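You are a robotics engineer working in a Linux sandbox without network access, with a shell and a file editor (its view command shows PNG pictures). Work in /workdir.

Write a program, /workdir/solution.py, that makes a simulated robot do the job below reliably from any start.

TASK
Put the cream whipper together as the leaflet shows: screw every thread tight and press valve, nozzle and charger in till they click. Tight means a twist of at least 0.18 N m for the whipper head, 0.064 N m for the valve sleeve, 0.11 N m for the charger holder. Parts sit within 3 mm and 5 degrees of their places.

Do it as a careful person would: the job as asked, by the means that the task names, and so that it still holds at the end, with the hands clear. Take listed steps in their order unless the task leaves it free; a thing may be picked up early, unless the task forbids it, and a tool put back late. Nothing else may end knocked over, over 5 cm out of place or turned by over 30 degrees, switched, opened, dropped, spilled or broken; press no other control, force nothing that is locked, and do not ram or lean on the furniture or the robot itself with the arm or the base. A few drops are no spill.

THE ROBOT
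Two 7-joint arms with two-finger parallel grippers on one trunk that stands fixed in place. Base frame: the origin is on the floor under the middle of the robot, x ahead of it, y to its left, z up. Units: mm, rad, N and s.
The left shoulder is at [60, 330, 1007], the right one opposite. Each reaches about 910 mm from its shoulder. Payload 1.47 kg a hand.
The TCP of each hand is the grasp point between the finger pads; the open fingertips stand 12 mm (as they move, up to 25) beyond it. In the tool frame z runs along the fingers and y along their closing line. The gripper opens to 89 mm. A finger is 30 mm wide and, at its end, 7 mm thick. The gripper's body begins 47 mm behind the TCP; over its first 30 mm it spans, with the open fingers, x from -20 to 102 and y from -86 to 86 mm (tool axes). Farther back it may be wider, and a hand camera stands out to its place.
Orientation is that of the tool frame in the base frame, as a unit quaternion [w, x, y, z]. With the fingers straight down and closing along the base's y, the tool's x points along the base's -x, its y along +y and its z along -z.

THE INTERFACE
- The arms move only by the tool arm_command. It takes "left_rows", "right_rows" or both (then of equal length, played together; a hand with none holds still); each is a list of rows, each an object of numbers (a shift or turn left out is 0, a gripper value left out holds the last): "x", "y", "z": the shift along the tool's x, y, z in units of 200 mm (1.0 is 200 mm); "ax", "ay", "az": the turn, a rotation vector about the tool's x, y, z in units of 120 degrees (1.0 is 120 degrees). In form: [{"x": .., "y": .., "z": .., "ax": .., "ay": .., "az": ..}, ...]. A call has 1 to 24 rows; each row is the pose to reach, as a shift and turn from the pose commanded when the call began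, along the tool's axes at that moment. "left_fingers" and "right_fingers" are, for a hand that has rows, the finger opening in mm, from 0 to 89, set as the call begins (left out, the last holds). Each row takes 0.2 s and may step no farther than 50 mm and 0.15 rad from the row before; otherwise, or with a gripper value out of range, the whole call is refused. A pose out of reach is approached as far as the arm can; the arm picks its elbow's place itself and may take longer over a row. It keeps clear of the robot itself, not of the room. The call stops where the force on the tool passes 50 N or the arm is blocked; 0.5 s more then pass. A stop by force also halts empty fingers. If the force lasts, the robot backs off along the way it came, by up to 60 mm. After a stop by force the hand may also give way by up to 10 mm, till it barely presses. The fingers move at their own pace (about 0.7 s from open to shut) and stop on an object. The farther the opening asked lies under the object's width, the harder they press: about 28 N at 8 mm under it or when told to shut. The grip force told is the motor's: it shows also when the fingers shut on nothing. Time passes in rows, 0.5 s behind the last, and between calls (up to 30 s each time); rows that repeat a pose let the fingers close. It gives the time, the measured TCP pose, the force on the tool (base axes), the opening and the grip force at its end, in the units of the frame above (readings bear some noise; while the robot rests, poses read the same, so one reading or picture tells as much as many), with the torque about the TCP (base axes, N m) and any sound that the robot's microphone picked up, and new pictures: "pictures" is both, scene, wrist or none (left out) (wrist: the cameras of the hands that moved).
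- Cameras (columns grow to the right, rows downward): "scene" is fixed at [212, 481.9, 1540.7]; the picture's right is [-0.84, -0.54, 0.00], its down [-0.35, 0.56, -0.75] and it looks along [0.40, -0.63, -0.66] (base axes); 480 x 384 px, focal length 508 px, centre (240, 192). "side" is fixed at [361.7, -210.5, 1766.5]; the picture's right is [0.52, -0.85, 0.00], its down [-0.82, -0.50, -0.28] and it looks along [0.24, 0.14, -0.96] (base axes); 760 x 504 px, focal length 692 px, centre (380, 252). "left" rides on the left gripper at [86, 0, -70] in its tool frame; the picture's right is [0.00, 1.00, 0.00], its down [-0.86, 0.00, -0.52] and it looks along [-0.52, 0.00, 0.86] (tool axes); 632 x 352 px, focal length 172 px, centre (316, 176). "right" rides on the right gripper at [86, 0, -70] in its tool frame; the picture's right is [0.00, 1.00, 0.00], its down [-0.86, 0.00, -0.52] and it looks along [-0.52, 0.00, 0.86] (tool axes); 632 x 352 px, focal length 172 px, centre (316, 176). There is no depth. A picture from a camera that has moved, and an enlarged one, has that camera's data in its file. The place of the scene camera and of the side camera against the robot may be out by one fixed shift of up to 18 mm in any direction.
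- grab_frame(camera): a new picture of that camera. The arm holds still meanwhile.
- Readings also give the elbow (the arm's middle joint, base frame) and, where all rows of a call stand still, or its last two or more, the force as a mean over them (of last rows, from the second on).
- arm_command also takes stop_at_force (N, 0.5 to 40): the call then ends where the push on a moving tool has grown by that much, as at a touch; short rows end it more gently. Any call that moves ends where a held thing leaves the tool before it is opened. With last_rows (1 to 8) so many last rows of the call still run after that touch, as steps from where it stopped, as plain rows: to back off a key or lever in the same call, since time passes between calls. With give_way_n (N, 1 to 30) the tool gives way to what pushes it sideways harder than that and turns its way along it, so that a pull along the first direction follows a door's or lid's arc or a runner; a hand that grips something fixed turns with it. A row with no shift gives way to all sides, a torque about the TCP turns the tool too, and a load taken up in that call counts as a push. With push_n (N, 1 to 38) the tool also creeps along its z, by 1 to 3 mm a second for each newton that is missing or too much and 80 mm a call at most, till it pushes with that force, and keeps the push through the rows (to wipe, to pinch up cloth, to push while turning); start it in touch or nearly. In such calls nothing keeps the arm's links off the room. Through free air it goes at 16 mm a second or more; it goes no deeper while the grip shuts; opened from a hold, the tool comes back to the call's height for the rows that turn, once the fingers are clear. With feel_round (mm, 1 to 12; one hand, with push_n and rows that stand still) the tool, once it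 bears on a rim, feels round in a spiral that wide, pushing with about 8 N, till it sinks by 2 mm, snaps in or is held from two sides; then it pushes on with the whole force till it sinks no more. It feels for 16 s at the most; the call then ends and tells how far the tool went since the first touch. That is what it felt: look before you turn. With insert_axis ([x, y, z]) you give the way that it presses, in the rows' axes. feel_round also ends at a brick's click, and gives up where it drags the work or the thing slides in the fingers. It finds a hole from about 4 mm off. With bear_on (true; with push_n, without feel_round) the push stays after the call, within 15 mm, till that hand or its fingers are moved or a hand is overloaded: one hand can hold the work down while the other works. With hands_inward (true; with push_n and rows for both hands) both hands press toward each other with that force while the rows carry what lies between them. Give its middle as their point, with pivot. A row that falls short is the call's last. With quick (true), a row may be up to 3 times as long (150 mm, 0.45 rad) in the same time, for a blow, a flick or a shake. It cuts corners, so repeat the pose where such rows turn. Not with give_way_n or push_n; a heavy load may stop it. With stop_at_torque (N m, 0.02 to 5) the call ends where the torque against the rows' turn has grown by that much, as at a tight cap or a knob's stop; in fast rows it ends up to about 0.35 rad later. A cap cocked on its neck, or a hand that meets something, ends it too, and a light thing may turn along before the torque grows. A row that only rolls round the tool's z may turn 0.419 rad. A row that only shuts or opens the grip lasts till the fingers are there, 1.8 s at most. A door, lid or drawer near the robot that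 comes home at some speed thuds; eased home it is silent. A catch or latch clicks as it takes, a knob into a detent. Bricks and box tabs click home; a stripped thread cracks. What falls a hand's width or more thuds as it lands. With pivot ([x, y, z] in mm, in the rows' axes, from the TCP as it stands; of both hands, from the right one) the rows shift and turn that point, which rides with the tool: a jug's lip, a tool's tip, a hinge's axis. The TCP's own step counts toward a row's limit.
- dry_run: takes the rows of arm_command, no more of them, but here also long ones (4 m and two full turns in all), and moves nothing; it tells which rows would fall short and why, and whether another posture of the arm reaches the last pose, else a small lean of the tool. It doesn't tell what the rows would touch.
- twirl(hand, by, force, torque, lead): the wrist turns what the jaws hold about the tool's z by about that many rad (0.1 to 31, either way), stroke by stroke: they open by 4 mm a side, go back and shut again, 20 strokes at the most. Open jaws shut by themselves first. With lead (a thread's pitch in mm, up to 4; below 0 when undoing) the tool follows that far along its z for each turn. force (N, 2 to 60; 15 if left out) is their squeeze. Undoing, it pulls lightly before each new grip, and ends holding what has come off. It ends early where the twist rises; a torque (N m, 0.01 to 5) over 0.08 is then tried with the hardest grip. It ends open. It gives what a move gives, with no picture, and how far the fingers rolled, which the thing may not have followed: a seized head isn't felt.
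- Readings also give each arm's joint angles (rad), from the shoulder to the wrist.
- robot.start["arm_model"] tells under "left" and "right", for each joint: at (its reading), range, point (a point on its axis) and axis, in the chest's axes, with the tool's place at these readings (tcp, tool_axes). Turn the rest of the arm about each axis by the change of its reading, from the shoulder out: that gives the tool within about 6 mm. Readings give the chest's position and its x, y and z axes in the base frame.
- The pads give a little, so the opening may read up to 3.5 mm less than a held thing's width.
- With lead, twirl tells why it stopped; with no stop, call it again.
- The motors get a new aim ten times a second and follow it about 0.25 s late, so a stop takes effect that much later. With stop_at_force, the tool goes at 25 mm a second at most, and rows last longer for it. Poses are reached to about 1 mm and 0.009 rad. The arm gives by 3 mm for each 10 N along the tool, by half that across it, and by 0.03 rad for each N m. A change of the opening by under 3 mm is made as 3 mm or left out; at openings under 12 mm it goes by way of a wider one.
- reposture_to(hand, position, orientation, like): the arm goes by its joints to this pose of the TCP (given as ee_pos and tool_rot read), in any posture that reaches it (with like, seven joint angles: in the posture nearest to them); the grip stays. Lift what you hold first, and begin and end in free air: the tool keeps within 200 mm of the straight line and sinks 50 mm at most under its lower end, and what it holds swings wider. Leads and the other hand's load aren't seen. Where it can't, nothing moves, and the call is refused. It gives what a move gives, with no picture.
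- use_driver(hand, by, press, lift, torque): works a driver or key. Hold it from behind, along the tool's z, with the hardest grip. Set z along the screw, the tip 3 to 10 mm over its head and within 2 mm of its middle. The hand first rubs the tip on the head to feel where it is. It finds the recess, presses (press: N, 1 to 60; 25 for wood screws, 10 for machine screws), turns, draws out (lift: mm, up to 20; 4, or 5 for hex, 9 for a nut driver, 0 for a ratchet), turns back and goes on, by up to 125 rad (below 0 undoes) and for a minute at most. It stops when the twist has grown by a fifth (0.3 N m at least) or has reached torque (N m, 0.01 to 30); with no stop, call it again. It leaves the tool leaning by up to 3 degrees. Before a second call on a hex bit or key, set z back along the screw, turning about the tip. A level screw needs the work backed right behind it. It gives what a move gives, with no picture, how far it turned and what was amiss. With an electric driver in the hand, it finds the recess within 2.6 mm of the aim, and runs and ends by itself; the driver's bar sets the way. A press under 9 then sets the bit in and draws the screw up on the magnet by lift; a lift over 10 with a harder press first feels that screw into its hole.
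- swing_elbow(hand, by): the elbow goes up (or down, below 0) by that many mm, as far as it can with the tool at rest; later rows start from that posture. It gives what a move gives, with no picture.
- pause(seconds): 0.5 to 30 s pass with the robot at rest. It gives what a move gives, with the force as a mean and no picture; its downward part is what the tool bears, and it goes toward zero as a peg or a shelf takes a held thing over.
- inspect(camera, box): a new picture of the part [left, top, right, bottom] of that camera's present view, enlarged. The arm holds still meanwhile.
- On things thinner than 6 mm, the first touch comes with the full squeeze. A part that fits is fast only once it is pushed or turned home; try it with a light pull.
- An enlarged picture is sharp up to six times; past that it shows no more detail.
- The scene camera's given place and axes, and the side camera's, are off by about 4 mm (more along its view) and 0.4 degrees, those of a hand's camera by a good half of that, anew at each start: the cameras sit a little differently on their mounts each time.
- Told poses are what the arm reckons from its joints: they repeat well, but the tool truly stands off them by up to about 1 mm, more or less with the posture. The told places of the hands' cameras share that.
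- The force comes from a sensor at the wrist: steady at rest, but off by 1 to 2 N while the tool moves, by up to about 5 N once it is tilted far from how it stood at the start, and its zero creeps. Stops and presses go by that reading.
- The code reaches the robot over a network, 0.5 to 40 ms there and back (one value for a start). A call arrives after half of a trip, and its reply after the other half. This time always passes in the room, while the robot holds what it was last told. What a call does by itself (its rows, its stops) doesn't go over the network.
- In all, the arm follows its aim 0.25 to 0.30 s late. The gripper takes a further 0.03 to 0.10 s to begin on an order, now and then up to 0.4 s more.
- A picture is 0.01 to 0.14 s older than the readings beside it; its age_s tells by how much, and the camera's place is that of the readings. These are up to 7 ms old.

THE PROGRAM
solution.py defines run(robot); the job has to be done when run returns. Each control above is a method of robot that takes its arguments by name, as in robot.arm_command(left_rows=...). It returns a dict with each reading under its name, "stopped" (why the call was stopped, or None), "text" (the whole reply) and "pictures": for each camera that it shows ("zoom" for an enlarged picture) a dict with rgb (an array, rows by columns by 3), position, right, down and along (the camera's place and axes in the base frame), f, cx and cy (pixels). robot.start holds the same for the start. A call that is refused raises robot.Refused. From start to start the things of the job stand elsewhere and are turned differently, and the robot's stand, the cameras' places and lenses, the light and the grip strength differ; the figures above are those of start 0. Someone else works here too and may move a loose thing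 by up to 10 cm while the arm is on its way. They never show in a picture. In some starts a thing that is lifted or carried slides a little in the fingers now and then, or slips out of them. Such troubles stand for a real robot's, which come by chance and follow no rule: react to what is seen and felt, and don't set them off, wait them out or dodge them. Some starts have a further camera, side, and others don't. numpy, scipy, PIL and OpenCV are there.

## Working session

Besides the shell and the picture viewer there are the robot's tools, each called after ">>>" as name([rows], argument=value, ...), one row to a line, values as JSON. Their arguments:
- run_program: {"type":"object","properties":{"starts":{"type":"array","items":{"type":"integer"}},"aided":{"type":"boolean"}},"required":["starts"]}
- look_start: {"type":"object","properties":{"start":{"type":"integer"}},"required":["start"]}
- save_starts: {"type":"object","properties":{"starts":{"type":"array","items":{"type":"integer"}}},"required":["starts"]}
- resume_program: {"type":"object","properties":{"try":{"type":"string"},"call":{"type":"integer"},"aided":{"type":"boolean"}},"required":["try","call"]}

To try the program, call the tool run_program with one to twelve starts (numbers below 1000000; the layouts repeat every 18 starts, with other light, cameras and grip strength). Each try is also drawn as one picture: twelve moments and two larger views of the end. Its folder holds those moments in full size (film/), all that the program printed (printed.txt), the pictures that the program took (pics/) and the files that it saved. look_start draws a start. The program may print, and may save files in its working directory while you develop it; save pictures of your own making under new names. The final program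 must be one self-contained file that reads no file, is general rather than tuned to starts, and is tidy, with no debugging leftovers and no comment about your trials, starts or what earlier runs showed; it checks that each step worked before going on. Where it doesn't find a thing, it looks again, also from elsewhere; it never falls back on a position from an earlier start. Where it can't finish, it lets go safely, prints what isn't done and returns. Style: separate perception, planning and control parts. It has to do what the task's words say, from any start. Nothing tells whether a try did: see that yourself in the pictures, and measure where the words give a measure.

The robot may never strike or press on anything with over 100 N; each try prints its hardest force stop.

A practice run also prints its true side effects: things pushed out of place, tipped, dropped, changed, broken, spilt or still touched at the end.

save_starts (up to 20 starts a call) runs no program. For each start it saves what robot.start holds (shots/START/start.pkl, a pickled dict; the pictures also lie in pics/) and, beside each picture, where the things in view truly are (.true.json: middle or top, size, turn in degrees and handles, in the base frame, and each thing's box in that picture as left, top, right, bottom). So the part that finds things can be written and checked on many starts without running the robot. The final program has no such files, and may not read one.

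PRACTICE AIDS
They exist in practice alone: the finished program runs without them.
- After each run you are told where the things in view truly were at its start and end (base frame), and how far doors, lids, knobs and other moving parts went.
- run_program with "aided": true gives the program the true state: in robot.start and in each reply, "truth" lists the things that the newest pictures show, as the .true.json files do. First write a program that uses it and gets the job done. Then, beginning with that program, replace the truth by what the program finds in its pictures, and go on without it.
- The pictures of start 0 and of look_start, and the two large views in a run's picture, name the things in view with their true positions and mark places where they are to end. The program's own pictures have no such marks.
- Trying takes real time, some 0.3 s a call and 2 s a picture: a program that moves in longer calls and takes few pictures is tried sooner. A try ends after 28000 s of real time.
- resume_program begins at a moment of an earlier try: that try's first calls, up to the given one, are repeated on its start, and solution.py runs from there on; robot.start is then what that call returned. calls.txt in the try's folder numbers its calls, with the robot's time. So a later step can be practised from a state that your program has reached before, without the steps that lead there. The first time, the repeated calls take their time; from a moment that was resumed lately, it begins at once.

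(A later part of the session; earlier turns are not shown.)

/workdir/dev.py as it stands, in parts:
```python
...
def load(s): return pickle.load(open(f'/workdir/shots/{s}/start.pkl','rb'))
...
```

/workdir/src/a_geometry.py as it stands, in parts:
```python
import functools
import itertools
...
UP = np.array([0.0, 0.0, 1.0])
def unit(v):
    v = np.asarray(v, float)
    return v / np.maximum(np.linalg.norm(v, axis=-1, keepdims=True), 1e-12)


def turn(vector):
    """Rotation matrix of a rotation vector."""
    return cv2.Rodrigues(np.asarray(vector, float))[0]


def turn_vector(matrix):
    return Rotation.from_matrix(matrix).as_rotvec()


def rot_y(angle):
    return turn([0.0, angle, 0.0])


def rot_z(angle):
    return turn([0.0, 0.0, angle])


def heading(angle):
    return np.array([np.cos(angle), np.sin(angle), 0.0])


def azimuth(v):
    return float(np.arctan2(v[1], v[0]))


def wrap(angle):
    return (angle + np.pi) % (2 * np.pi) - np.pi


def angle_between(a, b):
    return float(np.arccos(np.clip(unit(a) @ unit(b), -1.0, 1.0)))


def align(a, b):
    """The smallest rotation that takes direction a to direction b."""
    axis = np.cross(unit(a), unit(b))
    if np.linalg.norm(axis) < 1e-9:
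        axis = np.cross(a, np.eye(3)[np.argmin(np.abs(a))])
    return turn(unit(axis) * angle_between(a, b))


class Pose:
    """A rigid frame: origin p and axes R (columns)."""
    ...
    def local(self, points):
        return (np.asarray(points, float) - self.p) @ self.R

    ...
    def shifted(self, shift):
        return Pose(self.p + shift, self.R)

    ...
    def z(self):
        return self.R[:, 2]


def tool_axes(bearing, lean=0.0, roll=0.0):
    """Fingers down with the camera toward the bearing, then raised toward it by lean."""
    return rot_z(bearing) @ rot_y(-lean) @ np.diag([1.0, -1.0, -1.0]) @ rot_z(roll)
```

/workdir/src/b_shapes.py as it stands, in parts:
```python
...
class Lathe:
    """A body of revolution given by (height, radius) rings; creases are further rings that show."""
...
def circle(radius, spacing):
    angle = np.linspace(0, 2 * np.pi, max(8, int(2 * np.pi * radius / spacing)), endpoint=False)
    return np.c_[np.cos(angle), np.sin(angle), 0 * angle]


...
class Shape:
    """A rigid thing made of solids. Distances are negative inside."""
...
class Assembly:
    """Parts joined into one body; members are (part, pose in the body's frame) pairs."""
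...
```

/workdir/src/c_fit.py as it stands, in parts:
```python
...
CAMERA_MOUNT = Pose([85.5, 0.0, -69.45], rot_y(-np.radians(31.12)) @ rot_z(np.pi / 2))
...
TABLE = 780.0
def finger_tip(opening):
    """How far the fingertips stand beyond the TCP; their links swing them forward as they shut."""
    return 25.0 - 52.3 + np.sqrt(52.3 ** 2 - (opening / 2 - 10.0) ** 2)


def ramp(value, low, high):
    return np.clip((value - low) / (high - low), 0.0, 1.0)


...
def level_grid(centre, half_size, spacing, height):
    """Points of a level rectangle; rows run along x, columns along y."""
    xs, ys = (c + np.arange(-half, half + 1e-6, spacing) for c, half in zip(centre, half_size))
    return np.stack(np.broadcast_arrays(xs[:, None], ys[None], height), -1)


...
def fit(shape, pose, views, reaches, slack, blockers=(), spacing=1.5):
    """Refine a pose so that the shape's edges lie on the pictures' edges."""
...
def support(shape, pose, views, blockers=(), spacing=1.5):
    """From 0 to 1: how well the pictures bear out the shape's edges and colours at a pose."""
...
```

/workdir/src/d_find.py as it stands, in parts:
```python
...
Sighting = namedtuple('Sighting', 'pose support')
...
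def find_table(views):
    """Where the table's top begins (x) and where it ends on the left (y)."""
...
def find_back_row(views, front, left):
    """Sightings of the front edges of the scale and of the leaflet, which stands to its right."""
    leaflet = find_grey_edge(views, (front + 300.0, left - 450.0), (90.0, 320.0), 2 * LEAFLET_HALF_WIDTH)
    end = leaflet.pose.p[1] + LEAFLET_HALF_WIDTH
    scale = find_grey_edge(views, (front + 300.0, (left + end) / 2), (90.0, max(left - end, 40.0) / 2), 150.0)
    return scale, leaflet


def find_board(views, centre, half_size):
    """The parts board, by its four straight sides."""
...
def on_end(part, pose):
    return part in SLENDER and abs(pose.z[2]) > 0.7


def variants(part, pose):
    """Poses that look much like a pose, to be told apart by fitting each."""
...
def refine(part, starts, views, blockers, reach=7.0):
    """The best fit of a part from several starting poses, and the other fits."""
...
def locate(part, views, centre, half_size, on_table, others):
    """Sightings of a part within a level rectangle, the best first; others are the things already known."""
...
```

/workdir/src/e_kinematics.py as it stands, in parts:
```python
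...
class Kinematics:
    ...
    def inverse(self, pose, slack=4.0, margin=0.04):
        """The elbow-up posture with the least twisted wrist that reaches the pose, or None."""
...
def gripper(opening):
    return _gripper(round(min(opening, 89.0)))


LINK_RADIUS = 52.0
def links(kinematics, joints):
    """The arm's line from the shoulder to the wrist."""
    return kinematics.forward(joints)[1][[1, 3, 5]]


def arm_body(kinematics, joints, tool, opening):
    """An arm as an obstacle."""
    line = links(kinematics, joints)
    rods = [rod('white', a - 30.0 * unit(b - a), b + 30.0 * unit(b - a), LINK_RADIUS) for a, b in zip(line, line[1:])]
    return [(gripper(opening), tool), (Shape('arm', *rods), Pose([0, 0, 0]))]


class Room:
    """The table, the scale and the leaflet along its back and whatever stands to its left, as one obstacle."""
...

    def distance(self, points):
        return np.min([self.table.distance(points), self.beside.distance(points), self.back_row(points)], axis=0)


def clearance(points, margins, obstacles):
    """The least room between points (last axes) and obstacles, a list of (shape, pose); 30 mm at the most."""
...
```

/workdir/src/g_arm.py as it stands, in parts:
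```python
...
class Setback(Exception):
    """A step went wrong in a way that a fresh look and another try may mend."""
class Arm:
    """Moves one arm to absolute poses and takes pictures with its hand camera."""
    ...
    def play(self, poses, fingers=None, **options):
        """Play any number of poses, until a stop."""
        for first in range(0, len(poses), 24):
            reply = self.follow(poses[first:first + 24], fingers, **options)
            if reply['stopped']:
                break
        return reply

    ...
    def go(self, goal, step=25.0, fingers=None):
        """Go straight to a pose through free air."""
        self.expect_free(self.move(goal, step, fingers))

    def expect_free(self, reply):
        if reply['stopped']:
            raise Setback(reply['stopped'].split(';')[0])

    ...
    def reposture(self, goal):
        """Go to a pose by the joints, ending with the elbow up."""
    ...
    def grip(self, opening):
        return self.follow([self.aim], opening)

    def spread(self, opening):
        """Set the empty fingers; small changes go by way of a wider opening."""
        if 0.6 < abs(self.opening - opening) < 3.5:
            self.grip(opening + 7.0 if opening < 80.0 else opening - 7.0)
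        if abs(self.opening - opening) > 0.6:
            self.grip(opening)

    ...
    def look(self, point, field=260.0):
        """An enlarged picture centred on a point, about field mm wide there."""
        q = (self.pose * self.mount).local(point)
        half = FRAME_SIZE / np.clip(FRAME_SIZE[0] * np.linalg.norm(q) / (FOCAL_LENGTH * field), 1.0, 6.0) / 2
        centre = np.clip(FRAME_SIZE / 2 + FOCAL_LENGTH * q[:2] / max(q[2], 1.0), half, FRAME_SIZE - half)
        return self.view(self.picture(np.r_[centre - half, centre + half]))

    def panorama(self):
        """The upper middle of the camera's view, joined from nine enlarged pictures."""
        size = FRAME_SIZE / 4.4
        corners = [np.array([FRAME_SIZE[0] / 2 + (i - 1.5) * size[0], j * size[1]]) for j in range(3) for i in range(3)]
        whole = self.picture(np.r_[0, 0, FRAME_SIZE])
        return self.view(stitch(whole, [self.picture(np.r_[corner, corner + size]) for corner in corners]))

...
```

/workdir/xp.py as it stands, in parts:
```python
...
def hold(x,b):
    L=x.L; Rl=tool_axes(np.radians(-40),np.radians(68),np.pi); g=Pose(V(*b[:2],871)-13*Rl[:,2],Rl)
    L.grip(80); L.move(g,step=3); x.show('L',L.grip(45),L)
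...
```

```bash
cd /workdir; cat > src/f_plan.py <<'E'
from e_kinematics import *
# ---8<---
# ============================================================================ planning: grasps, routes and places

Grasp = namedtuple('Grasp', 'tool opening width cost')
Load = namedtuple('Load', 'part held width')
GripZone = namedtuple('GripZone', 'height radius depths fitting_offsets other_offsets')
GRIP_ZONES = {
    BOTTLE: GripZone(135.0, 21.0, (16.0, 12.0), (0.0,), ()),
    SEAL: GripZone(7.0, 21.0, (3.5, 2.0), (0.0,), (-6.0, 6.0)),
    HEAD: GripZone(28.0, 28.0, (20.0, 15.0, 11.0), (0.0,), (-6.0, 6.0)),
    VALVE: GripZone(16.0, 6.8, (5.3, 4.2, 3.2), (-11.5, -13.0), (0.0, -6.0, 6.0, 12.0)),
    SLEEVE: GripZone(14.0, 11.0, (9.0, 7.0, 5.0, 3.5), (-11.5, -15.0), (0.0, -6.0, 7.0, 14.0)),
    NOZZLE: GripZone(9.0, 9.0, (7.3, 5.5, 3.8), (-9.0, -12.0), (0.0, -5.0, 6.0, 12.0)),
    CHARGER: GripZone(36.0, 9.0, (7.3, 5.5, 3.8), (0.0, 6.0, -7.0, -14.0), (14.0, 21.0, -21.0)),
    HOLDER: GripZone(37.0, 13.3, (11.0, 8.0, 5.5, 3.8), (-8.0, 0.0, 7.0, -16.0, -23.0), (16.0, 24.0))}
SIDE_GRIP = np.array([[0.0, 0.0, -1.0], [0.0, 1.0, 0.0], [1.0, 0.0, 0.0]])
APPROACH = 45.0
WHIPPER_YAW = np.radians(-95.0)


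def load_of(part, pose, grasp):
    """How a part will sit in the hand once the fingers have centred it and squared it."""
    held, anchor = grasp.tool.inverse() * pose, GRIP_ZONES[part].height * UP
    held = held.turned(align(held.z, held.z * [1, 0, 1]), held(anchor))
    return Load(part, held.shifted([0.0, -held(anchor)[1], 0.0]), grasp.width)


def lookout(part, tool):
    """Above and behind the pose that fits a part: the camera sees both the part and its seat."""
    behind = 90.0 * tool.z if part in SLENDER else 60.0 * tool.R[:, 0]
    return tool.shifted((SEATS[part].entry + 16.0) * UP - behind * [1, 1, 0])


class Planner:
    """Plans for one arm among obstacles."""

    def __init__(self, kinematics, room, obstacles):
        self.kinematics, self.room = kinematics, room
        self.obstacles = [(room, Pose([0, 0, 0]))] + list(obstacles)

    def gap(self, tools, opening, load=None, also=()):
        """The room around the hand and its load at each of several poses."""
        hand = gripper(opening)
        points, margins = hand.skin, hand.margins
        if load:
            skin = load.held(load.part.skin[::3])
            points, margins = np.vstack([points, skin]), np.r_[margins, np.zeros(len(skin))]
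        return clearance(np.array([tool(points) for tool in tools]), margins, self.obstacles + list(also))

    def posture(self, tool, slack=6.0):
        """Joint angles that reach a pose with the arm clear of things, or None."""
        joints = self.kinematics.inverse(tool, slack)
        if joints is None:
            return None
        _, elbow, wrist = links(self.kinematics, joints)
        line = elbow + np.linspace(0, 1, 8)[:, None] * (wrist - elbow)
        return joints if clearance(line, LINK_RADIUS, self.obstacles) > 5.0 else None

    def reaches(self, tool, back=APPROACH):
        """Whether the arm reaches a pose straight from some way behind it."""
        near = self.posture(tool)
        far = None if near is None else self.posture(tool * Pose([0, 0, -back]))
        return far is not None and np.abs(near - far).max() < 0.6 and abs(near[6]) < 2.85 and near[5] > 0

    # ------------------------------------------------------------------------ grasps

    @staticmethod
    def grasp_axes(part, pose, for_fitting):
        """Tool axes whose closing line crosses the part's axis, each with a cost."""
        spins = np.arange(0.0, 2 * np.pi, np.radians(7.5)) + azimuth(UP @ pose.R)
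        pitches = np.arange(-180.0, 180.0, 7.5)
        if for_fitting:
            pitches = np.array([0, -5, 5, -10, 10, -15, 15, -22] if part in SLENDER else [-90, -97, -83, -105, -75, -68])
        if part not in SLENDER:
            spins, pitches = spins[::2], pitches[np.abs(pitches + 90) < (25 if part is BOTTLE else 46)]
        for pitch in np.radians(pitches):
            for spin in spins:
                R = pose.R @ rot_z(spin) @ SIDE_GRIP @ rot_y(pitch)
                lean, slope = angle_between(R[:, 2], -UP), abs(angle_between(R[:, 1], UP) - np.pi / 2)
                skew = abs(wrap(2 * pitch if part in SLENDER else 2 * pitch + np.pi)) / 2
                if lean < np.radians(50 if on_end(part, pose) else 36) and slope < np.radians(23):
                    yield R, 2.0 * lean + 4.0 * slope + 2.0 * skew

    def is_open(self, grasp, part, pose, spare):
        """Whether the open hand gets to a grasp with room to spare on both sides of the fingers."""
        path = [grasp.tool * Pose([0, 0, -back]) for back in (0.0, 15.0, APPROACH)]
        return (self.gap(path, grasp.opening + 2 * spare).min() > 1.0
                and self.gap(path, grasp.opening, also=[(part, pose)]).min() > 1.0)

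    def grasps(self, part, pose, for_fitting, failed=()):
        """Grasps of a part that are free and within reach, the best first; those like failed ones come later."""
        zone = GRIP_ZONES[part]
        offsets = zone.fitting_offsets if for_fitting else sorted(zone.fitting_offsets + zone.other_offsets, key=abs)
        width, anchor, options = 2 * zone.radius, pose(zone.height * UP), []
        for R, cost in self.grasp_axes(part, pose, for_fitting):
            if self.reaches(Pose(anchor - 18.0 * R[:, 2], R)):
                cost += 0.1 * abs(wrap(azimuth(R[:, 0]) - azimuth(anchor - self.kinematics.shoulder)))
                for (i, offset), (j, depth) in itertools.product(enumerate(offsets), enumerate(zone.depths)):
                    tool = Pose(anchor - R @ [offset, 0.0, finger_tip(width) - depth], R)
                    doubt = sum(np.linalg.norm(tool.p - old.p) < 5.0 and np.trace(R.T @ old.R) > 2.97 for old in failed)
                    options += [(cost + 0.25 * i + 0.35 * j + doubt + extra, tool, gap, spare)
                                for gap, spare, extra in ((6.5, 2.0, 0.0), (4.0, 1.5, 0.3), (2.5, 0.3, 1.0))]
        done = set()
        for cost, tool, gap, spare in sorted(options, key=lambda option: option[0]):
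            grasp = Grasp(tool, width + 2 * gap, width, cost)
            if tool in done or self.gap([tool], width)[0] < 1.0:
                done.add(tool)
            elif self.is_open(grasp, part, pose, spare) and self.reaches(tool):
                done.add(tool)
                yield grasp

    def takes_easily(self, part, rest):
        """Whether a part resting there could be taken for fitting from straight above, with room to spare."""
        zone = GRIP_ZONES[part]
        bearings = [azimuth(rest.z)] if part in SLENDER else azimuth(rest.R[:, 1]) + np.array([0.0, np.pi])
        for R in map(tool_axes, bearings):
            back = [zone.fitting_offsets[0], 0.0, finger_tip(2 * zone.radius) - zone.depths[-1]]
            tool = Pose(rest(zone.height * UP) - R @ back, R)
            path = [tool * Pose([0, 0, -lift]) for lift in (8.0, APPROACH + 25.0)]
            if self.reaches(tool, APPROACH + 25.0) and self.gap(path, 2 * zone.radius + 22.0).min() > 8.0:
                return True
        return False

    def release(self, load, rest):
        """The tool's pose and opening for laying its load down in a resting pose, or None."""
        tools = [rest * load.held.inverse()]
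        if load.part in SLENDER:
            level = unit(np.cross(rest.z, UP))
            tools = [tools[0].turned(turn(rest.z * np.arctan2(np.cross(tools[0].R[:, 1], side) @ rest.z,
                                                               tools[0].R[:, 1] @ side)), rest.p) for side in (level, -level)]
        tool = min(tools, key=lambda tool: tool.z[2])
        opening = 2 * GRIP_ZONES[load.part].radius + 12.0
        if tool.z[2] < -0.6 and self.reaches(tool):
            for height in (0.7, 3.0, 6.0):
                raised = tool.shifted(height * UP)
                if min(self.gap([raised], width)[0] for width in (load.width, opening + 4.0)) > 1.2:
                    return Grasp(raised, opening, load.width, height)
        return None

    def fitting_pose(self, load, whipper):
        """The tool's pose that holds its load at its seat, or None."""
        part, held = load.part, load.held
        upright = align(held.z, UP)
        if part is HEAD:
            bearing = azimuth(upright[:, 1]) + np.pi / 2 + WHIPPER_YAW + 0.15 - azimuth(upright @ held.R[:, 0])
        else:
            bearing = azimuth(-whipper.R[:, 0]) if part in SLENDER else 0.0
        for turned in np.radians([0.0, -12.0, 12.0, -25.0, 25.0, -40.0, 40.0]):
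            R = rot_z(bearing + turned - np.pi / 2 - azimuth(upright[:, 1])) @ upright
            tool = Pose(whipper(SEATS[part].place.p) - R @ held.p, R)
            lowest = tool.shifted((SEATS[part].entry if part is SEAL else 0.0) * UP)
            if (self.reaches(tool, 0.0) and self.reaches(lookout(part, tool), 0.0)
                    and min(self.gap([lowest], load.width + extra)[0] for extra in (0.0, 12.0)) > 0.5):
                return tool
        return None

    # ------------------------------------------------------------------------ looking

    def viewpoint(self, target, size, sideways, distances):
        """A pose from which the camera sees a thing of some size from above and to one side, or None."""
        radial = azimuth(target - self.kinematics.shoulder)
        tries = itertools.product(distances, (1.0, 0.5), (0.15, 0.5, -0.15), (0.3, 0.65, 0.0), (0.0, 0.9, -0.9))
        for distance, share, short, lean, twist in tries:
            ray = unit(UP + share * sideways * heading(radial + np.pi / 2) - short * heading(radial))
            R = tool_axes(radial + twist, lean)
            tool = Pose(target + distance * ray - R @ CAMERA_MOUNT.p, R)
            seen = (tool * CAMERA_MOUNT).local(target)
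            sight = target + np.arange(size + 20.0, distance, 15.0)[:, None] * ray
            if (-0.7 < seen[1] / seen[2] < -0.05 and abs(seen[0] / seen[2]) < 0.9 and self.reaches(tool, 0.0)
                    and clearance(sight, 12.0, self.obstacles) > 0 and self.gap([tool], 89.0)[0] > 15.0):
                return tool
        return None

    # ------------------------------------------------------------------------ routes

    def stance(self, tool, joints):
        """A pose as place, lean and bearing; the bearing counts on from where the wrist can turn."""
        lean = turn_vector(align(-UP, tool.z))
        usual = azimuth(tool.p - self.kinematics.shoulder) - joints[6]
        return np.r_[tool.p, lean, usual + wrap(azimuth(turn(-lean) @ tool.R[:, 0]) - usual)]

    @staticmethod
    def leg(start, end, step):
        """The poses between two stances."""
        span = end - start
        count = int(np.ceil(max(np.linalg.norm(span[:3]) / step, (np.linalg.norm(span[3:6]) + abs(span[6])) / 0.14, 1)))
        stances = start + np.arange(1, count + 1)[:, None] / count * span
        return [Pose(s[:3], turn(s[3:6]) @ tool_axes(s[6])) for s in stances]

    def waypoints(self, start, goal):
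        """Stances through which a route may lead."""
        low, high = sorted((start[2], goal[2]))
        across = np.arange(min(start[1], goal[1]) - 110.0, max(start[1], goal[1]) + 130.0, 70.0)
        places = [start[:2], goal[:2], *itertools.product(self.room.front + np.arange(-40.0, 290.0, 40.0), across)]
        heights = np.unique(np.round([low, low + 28.0, low + 75.0, high + 20.0, max(high + 70.0, 1070.0)]))
        turns = np.unique(np.round([start[3:], goal[3:], np.r_[0, 0, 0, goal[6]], np.r_[0, 0, 0, start[6]]], 2), axis=0)
        return np.array([np.r_[place, height, axes] for place in places for height in heights for axes in turns])

    def route(self, tool, joints, goal, opening, load=None):
        """Legs, as pairs of stances, from a pose to a goal; a load is kept low and over the table. None if no way."""
        final = self.kinematics.inverse(goal)
        if final is None:
            return None
        nodes = np.array([self.stance(tool, joints), self.stance(goal, final)])
        ends, end_margins = nodes[:, :3], np.minimum(self.gap([tool, goal], opening, load) - 0.7, 9.0)

        def are_clear(poses):
            near_end = np.linalg.norm(np.array([pose.p for pose in poses])[:, None] - ends, axis=-1) < 70.0
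            return self.gap(poses, opening, load) > np.where(near_end, end_margins, 9.0).min(axis=1)

        def is_free(a, b):
            poses = self.leg(a, b, 14.0)
            if not (are_clear(poses[::-4]).all() and are_clear(poses).all()):
                return False
            postures = [self.posture(pose, 1.0) for pose in poses[::-2]]
            return all(q is not None and q[5] > 0 for q in postures) and np.all(np.abs(np.diff(postures, axis=0)) < 0.9)

        if (not load or abs(goal.p[2] - tool.p[2]) < 30.0) and is_free(*nodes):
            return [nodes]
        nodes = np.vstack([nodes, self.waypoints(*nodes)])
        span = nodes[:, None].astype(np.float32) - nodes[None].astype(np.float32)
        cost = np.linalg.norm(span[..., :3], axis=-1) + 70.0 * np.linalg.norm(span[..., 3:], axis=-1)
        if load:
            risk = 1 + (nodes[:, 2] - nodes[:, 2].min()) / 50.0 + 6.0 * ramp(self.room.inset(nodes), 50.0, 0.0)
            cost = cost * (risk[:, None] + risk[None]) / 2
        return shortest_way(nodes, cost + 60.0, is_free)


def shortest_way(nodes, cost, is_free):
    """The cheapest chain of free legs from the first node to the second; legs are checked only when they count."""
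    usable, queue, reached = {1: True}, [(cost[0, 1], 0.0, 0, None)], {}
    for _ in range(6000):
        if not queue:
            break
        _, spent, node, parent = heapq.heappop(queue)
        if node in reached:
            continue
        if parent is not None:
            if node not in usable:
                usable[node] = is_free(nodes[node], nodes[node])
            if not (usable[node] and is_free(nodes[parent], nodes[node])):
                continue
        reached[node] = parent
        if node == 1:
            legs = []
            while reached[node] is not None:
                legs.insert(0, nodes[[reached[node], node]])
                node = reached[node]
            return legs
        for other in [1, *np.argsort(cost[node] + 1.3 * cost[:, 1])]:
            if other not in reached and usable.get(other, True):
                total = spent + cost[node, other]
                heapq.heappush(queue, (total + (other != 1) * 1.3 * cost[other, 1], total, other, node))
    return None


Site = namedtuple('Site', 'place hold body')
HOLD_APPROACH = 75.0


def hold_pose(place, bearing):
    """The left hand round the bottle's waist, leaning down, with its camera underneath."""
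    R = tool_axes(bearing, np.radians(68.0), np.pi)
    return Pose(np.r_[place[:2], TABLE + 89.0] - 13.0 * R[:, 2], R)


def hold_path(hold):
    """From free air down to the hold."""
    far = hold * Pose([0, 0, -190.0])
    return [far.shifted(80.0 * UP), far, hold * Pose([0, 0, -HOLD_APPROACH]), hold]


def site_at(place, left):
    """The best way for the left arm's planner to steady a bottle at a place, or None."""
    radial = azimuth(place - left.kinematics.shoulder)
    for turned in np.radians([12.0, 18.0, -12.0, 24.0, -18.0]):
        path = hold_path(hold_pose(place, radial + turned))
        postures = [left.posture(tool, 8.0) for tool in path]
        if (all(q is not None and q[5] < 0 for q in postures) and np.ptp([q[6] for q in postures]) < 1.0
                and left.gap(path, 85.0).min() > 2.0):
            return Site(np.r_[place[:2], TABLE], path[-1], arm_body(left.kinematics, postures[-1], path[-1], 62.0))
    return None


def crowding(site):
    """The room that the bottle, the hand that steadies it and the hand that works on it take up."""
    column = Shape('column', Lathe('steel', [(0, 52), (140, 52)]))
    return site.body + [(gripper(85.0), site.hold * Pose([0, 0, -HOLD_APPROACH])), (column, Pose(site.place))]


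def choose_site(left, parts):
    """Where to build the whipper: well inside the table, to the right, and in the way of few parts."""
    room, best = left.room, (np.inf, None)
    for inset, y in itertools.product(np.arange(85.0, 170.0, 15.0), np.arange(-440.0, -150.0, 15.0)):
        site = site_at(np.array([room.front + inset, y, TABLE]), left)
        if site:
            gaps = np.array([clearance(pose(part.skin), 0.0, crowding(site)) for part, pose in parts])
            cost = 2.0 * np.sum(gaps < 8.0) + np.sum(1 - np.clip(gaps, 0, 30) / 30) + abs(inset - 125.0) / 30.0 + y / 120.0
            best = min(best, (cost, site), key=lambda entry: entry[0])
    return best[1]


def resting_places(part, near, room, board, obstacles):
    """Free level resting poses for a part, on the table or the board, the nearest first."""
    reach = max(part.length / 2, part.radius + (18.0 if part is HEAD else 0.0)) + 10.0
    grid = level_grid((room.front + 150.0, room.left - 420.0), (130.0, 400.0), 20.0, TABLE).reshape(-1, 3)
    beyond_board = np.max(np.abs(board.local(grid)[:, :2]) - BOARD.solids[0].half[:2], axis=1)
    grid[beyond_board < 0, 2] += 10.0
    rings = grid[:, None] + np.vstack([share * reach * circle(reach, 8.0) + height * UP
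                                       for share in (0.0, 0.5, 1.0) for height in (8.0, 30.0)])
    good = (np.abs(beyond_board) > reach) & (room.inset(grid) > reach + 25.0) & (clearance(rings, 0.0, obstacles) > 6.0)
    risk = np.linalg.norm(grid - near, axis=1) + 200.0 * ramp(room.inset(grid), 100.0, 40.0) + 60.0 * (beyond_board < 0)
    for place in grid[good][np.argsort(risk[good])]:
        for yaw in np.radians([0.0, 45.0, 90.0, -45.0, -90.0, 135.0]):
            if part in SLENDER:
                R = align(UP, heading(yaw))
                yield Pose(place + part.radius * UP - R @ part.middle, R)
            else:
                yield Pose(place, rot_z(yaw - np.pi / 2))
E
sed -i 's/^import functools$/import functools\nimport heapq/; /csgraph/d' src/a_geometry.py
cat > src/h_cell.py <<'E'
from g_arm import *
# ---8<---
# ============================================================================ control: the two arms and what they know

PARKS = {'left': Pose([330.0, 330.0, 1120.0], tool_axes(0.0, 0.2)),
         'right': Pose([330.0, -400.0, 1120.0], tool_axes(0.0, 0.2))}
LOOKOUTS = {'left': [Pose([440.0, 130.0, 1155.0], tool_axes(0.0, 0.45)), Pose([480.0, 30.0, 1130.0], tool_axes(0.0, 0.7))],
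            'right': [Pose([x, y, 1155.0], tool_axes(bearing, lean)) for x, y, bearing, lean in
                      ((455, -180, 0.0, 0.55), (455, 120, 0.0, 0.55), (580, -400, 0.6, 0.4), (620, -30, 0.0, 0.15))]}


class Cell:
    """The two arms and what is known of the table before them."""

    def __init__(self, robot):
        readings = dict(robot.start)
        self.left, self.right = Arm(robot, 'left', readings), Arm(robot, 'right', readings)
        self.room = self.board = self.site = None
        self.poses = {}
        self.fitted = [BOTTLE]
        self.steadying = False
        self.calibrated, self.examined, self.clicked = set(), set(), set()
        self.failed_grasps = {part: [] for part in PARTS}

    def other(self, arm):
        return self.left if arm is self.right else self.right

    def note(self, part, pose):
        """Record where a part is; what is fitted to the bottle goes with it."""
        self.poses[part] = pose
        if part is BOTTLE:
            self.poses.update({member: pose * SEATS[member].place for member in self.fitted})

    def seat(self, part):
        return self.poses[BOTTLE] * SEATS[part].place

    def loose(self):
        return [part for part in PARTS if part not in self.fitted]

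    def things(self, *without):
        return [(part, pose) for part, pose in self.poses.items() if part not in without]

    def obstacles(self, *without):
        return [(BOARD, self.board)] + self.things(*without)

    def planner(self, arm, *without):
        """A planner among the known things and the other arm, which is taken as parked unless it steadies the bottle."""
        other = self.other(arm)
        park = PARKS[other.side]
        body = other.body() if self.steadying else arm_body(other.kinematics, other.kinematics.inverse(park), park, 89.0)
        return Planner(arm.kinematics, self.room, self.obstacles(*without) + body)

    def travel(self, arm, goal):
        """Take a hand to a pose by a free way, with the other arm out of it."""
        if not self.steadying and goal is not PARKS[arm.side]:
            self.park(self.other(arm))
        legs = self.planner(arm).route(arm.aim, arm.joints, goal, arm.opening, arm.load)
        if legs is None:
            raise Setback('there is no free way for the hand')
        poses = []
        for leg in legs:
            poses += Planner.leg(*leg, 25.0 if arm.load else 45.0)
            poses.append(poses[-1])
        arm.expect_free(arm.play(poses[:-1]))
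        if np.linalg.norm(arm.pose.p - goal.p) > 6.0 or np.linalg.norm(turn_vector(arm.pose.R.T @ goal.R)) > 0.08:
            raise Setback('the hand fell short of its goal')

    def park(self, arm):
        park = PARKS[arm.side]
        if np.linalg.norm(arm.aim.p - park.p) > 10.0:
            if self.room:
                self.travel(arm, park)
            arm.reposture(park)

    def unsteady(self):
        """Take the left hand off the bottle and park it."""
        if self.steadying:
            self.left.grip(85.0)
            for pose in hold_path(self.site.hold)[-2::-1]:
                if pose.p[2] > self.left.aim.p[2]:
                    self.left.go(pose)
            self.left.reposture(PARKS['left'])
            self.steadying = False


# ============================================================================ control: looking

SURE, PLAUSIBLE = 0.55, 0.33


def calibrate(cell, arm):
    for pose in LOOKOUTS[arm.side]:
        if arm not in cell.calibrated:
            look_out(cell, arm, pose)
            if arm.calibrate():
                cell.calibrated.add(arm)
    if arm not in cell.calibrated:
        raise Setback(f'the {arm.side} camera does not show its fingers')


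def look_out(cell, arm, pose):
    if cell.room:
        cell.travel(arm, pose)
    else:
        cell.park(cell.other(arm))
    arm.reposture(pose)


def survey(cell):
    """Look over the whole table, from more and more sides, until every part is found."""
    cell.unsteady()
    calibrate(cell, cell.right)
    views, missing = [], [part for part in (BOTTLE, HEAD, SEAL, HOLDER, CHARGER, SLEEVE, NOZZLE, VALVE) if part not in cell.poses]
    for pose in LOOKOUTS['right']:
        look_out(cell, cell.right, pose)
        views.append(cell.right.panorama())
        if len(views) < 2:
            continue
        if cell.room is None:
            cell.room, cell.board = find_room(views)
        centre = np.array([cell.room.front + 150.0, cell.room.left - 400.0])
        for part in missing:
            if part not in cell.poses:
                found = locate(part, views, centre, np.array([190.0, 450.0]), cell.room.may_hold, cell.things())
                if found and found[0].support > (PLAUSIBLE if pose is not LOOKOUTS['right'][-1] else 0.2):
                    cell.note(part, found[0].pose)
        if len(cell.poses) == len(PARTS):
            return
    raise Setback('not found: ' + ', '.join(part.name for part in PARTS if part not in cell.poses))


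def find_room(views):
    front, left = find_table(views)
    scale, leaflet = find_back_row(views, front, left)
    board = find_board(views, np.array([front + 140.0, left - 330.0]), np.array([80.0, 260.0]))
    return Room(front, left, scale.pose, leaflet.pose), board.pose


def viewpoints(cell, arm, part, distances):
    """Poses that show a part from two sides, the nearer one first."""
    planner, target = cell.planner(arm), cell.poses[part](part.middle)
    poses = [planner.viewpoint(target, part.span, sideways, distances) for sideways in (-0.6, 0.6)]
    return sorted((pose for pose in poses if pose), key=lambda pose: np.linalg.norm(pose.p - arm.aim.p))


def best_eye(cell, part):
    """The arm whose camera gets the better view of a part."""
    for distances in ((200.0, 245.0, 300.0), (370.0, 450.0)):
        for arm in [cell.right] if cell.steadying else [cell.right, cell.left]:
            if len(viewpoints(cell, arm, part, distances)) == 2:
                return arm
    return cell.right


def blockers_of(cell, part):
    """The things that may hide a part."""
    middle = cell.poses[part](part.middle)
    near = [(other, pose) for other, pose in cell.things(part)
            if np.linalg.norm(pose(other.middle) - middle) < other.span + part.span + 0.6 * other.length]
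    return near + (cell.left.body()[:1] if cell.steadying else [])


def examine(cell, part, arm=None):
    """Look at a part closely from two sides, and farther afield if it isn't there; gives the close views."""
    arm = arm or best_eye(cell, part)
    calibrate(cell, arm)
    wide = False
    for _ in range(4):
        before, views = cell.poses[part](part.middle), []
        for pose in viewpoints(cell, arm, part, (300.0, 370.0, 450.0) if wide else (200.0, 245.0, 300.0, 370.0, 450.0)):
            cell.travel(arm, pose)
            views.append(arm.look(before, 560.0 if wide else max(250.0, 3.2 * part.length)))
        sighting = recognise(cell, part, views, 140.0 if wide else 60.0) if views else None
        if sighting:
            cell.note(part, sighting.pose)
            if not wide and np.linalg.norm(sighting.pose(part.middle) - before) < 35.0:
                refit_surroundings(cell, part, views)
                cell.examined.add(part)
                return views
        elif wide:
            break
        wide = sighting is None
    del cell.poses[part]
    cell.examined.discard(part)
    raise Setback(f'the {part.name} is not where it was')


def recognise(cell, part, views, reach):
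    """The best sighting of a part near where it was, or None."""
    pose, blockers = cell.poses[part], blockers_of(cell, part)
    found = refine(part, variants(part, pose), views, blockers)
    if found[0].support < SURE or on_end(part, found[0].pose):
        found += locate(part, views, pose(part.middle), np.array([reach, reach]), cell.room.may_hold, cell.things(part))
    best = max(found, key=lambda sighting: sighting.support)
    return Sighting(seated(cell, part, best.pose, views, blockers), best.support) if best.support > PLAUSIBLE else None


def seated(cell, part, pose, views, blockers):
    """A sighted pose, corrected by the knowledge that the part rests on the table or the board."""
    ground = [(cell.room.table, Pose([0, 0, 0])), (BOARD, cell.board)]
    for _ in range(2):
        gap = float(clearance(pose(part.skin), 0.0, ground))
        if abs(gap) > 3.0:
            break
        pose = fit(part, pose.shifted(-gap * UP), views, (2.0, 1.5), spread((3.0, 3.0, 0.01), (0.01, 0.01, 0.1)), blockers)
    return pose


def refit_surroundings(cell, part, views):
    """Bring the board and a part's neighbours up to date from close views of it."""
    middle = cell.poses[part](part.middle)
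    if BOARD.distance(cell.board.local(middle)) < 60.0:
        cell.board = fit(BOARD, cell.board, views, (4.0, 2.0, 1.5), spread((2.0, 2.0, 0.05), (1e-4, 1e-4, 0.02)),
                         cell.things(), 3.0)
    for other, pose in cell.things(part, *cell.fitted):
        if other.distance(pose.local(middle)) < part.span + 25.0:
            blockers = blockers_of(cell, other)
            sighting = refine(other, [pose], views, blockers)[0]
            if sighting.support > SURE:
                cell.note(other, seated(cell, other, sighting.pose, views, blockers))


def sight_whipper(cell, views, blockers=(), yaw_slack=0.15):
    """Bring the whipper's place and turn up to date; gives how well the views bear it out."""
    members = [(part, SEATS[part].place) for part in cell.fitted]
    body, blockers = Assembly(members), list(blockers) + (cell.left.body()[:1] if cell.steadying else [])
    slack = spread((4.0, 4.0, 0.05), (1e-3, 1e-3, yaw_slack if HEAD in cell.fitted else 1e-4))
    pose = fit(body, cell.poses[BOTTLE], views, (5.0, 3.0, 1.5), slack, blockers)
    quality = support(body, pose, views, blockers)
    if quality > 0.2:
        cell.note(BOTTLE, pose)
    return quality


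def sight_load(arm):
    """See how the load sits in the fingers now."""
    part, held = arm.load.part, arm.load.held
    view = arm.look(arm.pose(held(part.middle)), max(110.0, 2.6 * part.length))
    sighting = find_in_hand(part, held, view)
    if sighting.support < 0.2:
        raise Setback(f'the {part.name} does not show in the hand')
    arm.load = arm.load._replace(held=sighting.pose)
E
python - <<'E'
p='/workdir/src/e_kinematics.py'; s=open(p).read()
s=s.replace('''    def distance(self, points):
        return np.min([self.table.distance''','''    def may_hold(self, points):
        return self.inset(points) > -12.0

    def distance(self, points):
        return np.min([self.table.distance''')
open(p,'w').write(s)
p='/workdir/src/d_find.py'; s=open(p).read()
s+='''

def find_in_hand(part, held, view):
    """A part's pose in the frame of the tool that holds it; it may have slid or swung between the pads."""
    tool, anchor = view.tool, held(part.middle)
    slack = spread((4.0, 0.4, 2.0), (0.02, 0.15, 0.15 if part is HEAD else 0.02), tool.R)
    slides = [(0.0, 0.0), (-7.0, 0.0), (7.0, 0.0), (0.0, -0.3), (0.0, 0.3)]
    starts = [tool * held.turned(rot_y(swing), anchor).shifted([slide, 0.0, 0.0]) for slide, swing in slides]
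    fits = [fit(part, pose, [view], (4.0, 2.0, 1.0), slack) for pose in starts]
    marks = [support(part, pose, [view]) * (1.0 if pose is fits[0] else 0.9) for pose in fits]
    return Sighting(tool.inverse() * fits[int(np.argmax(marks))], max(marks))
'''
open(p,'w').write(s)
E
```

```text
(no output)
```

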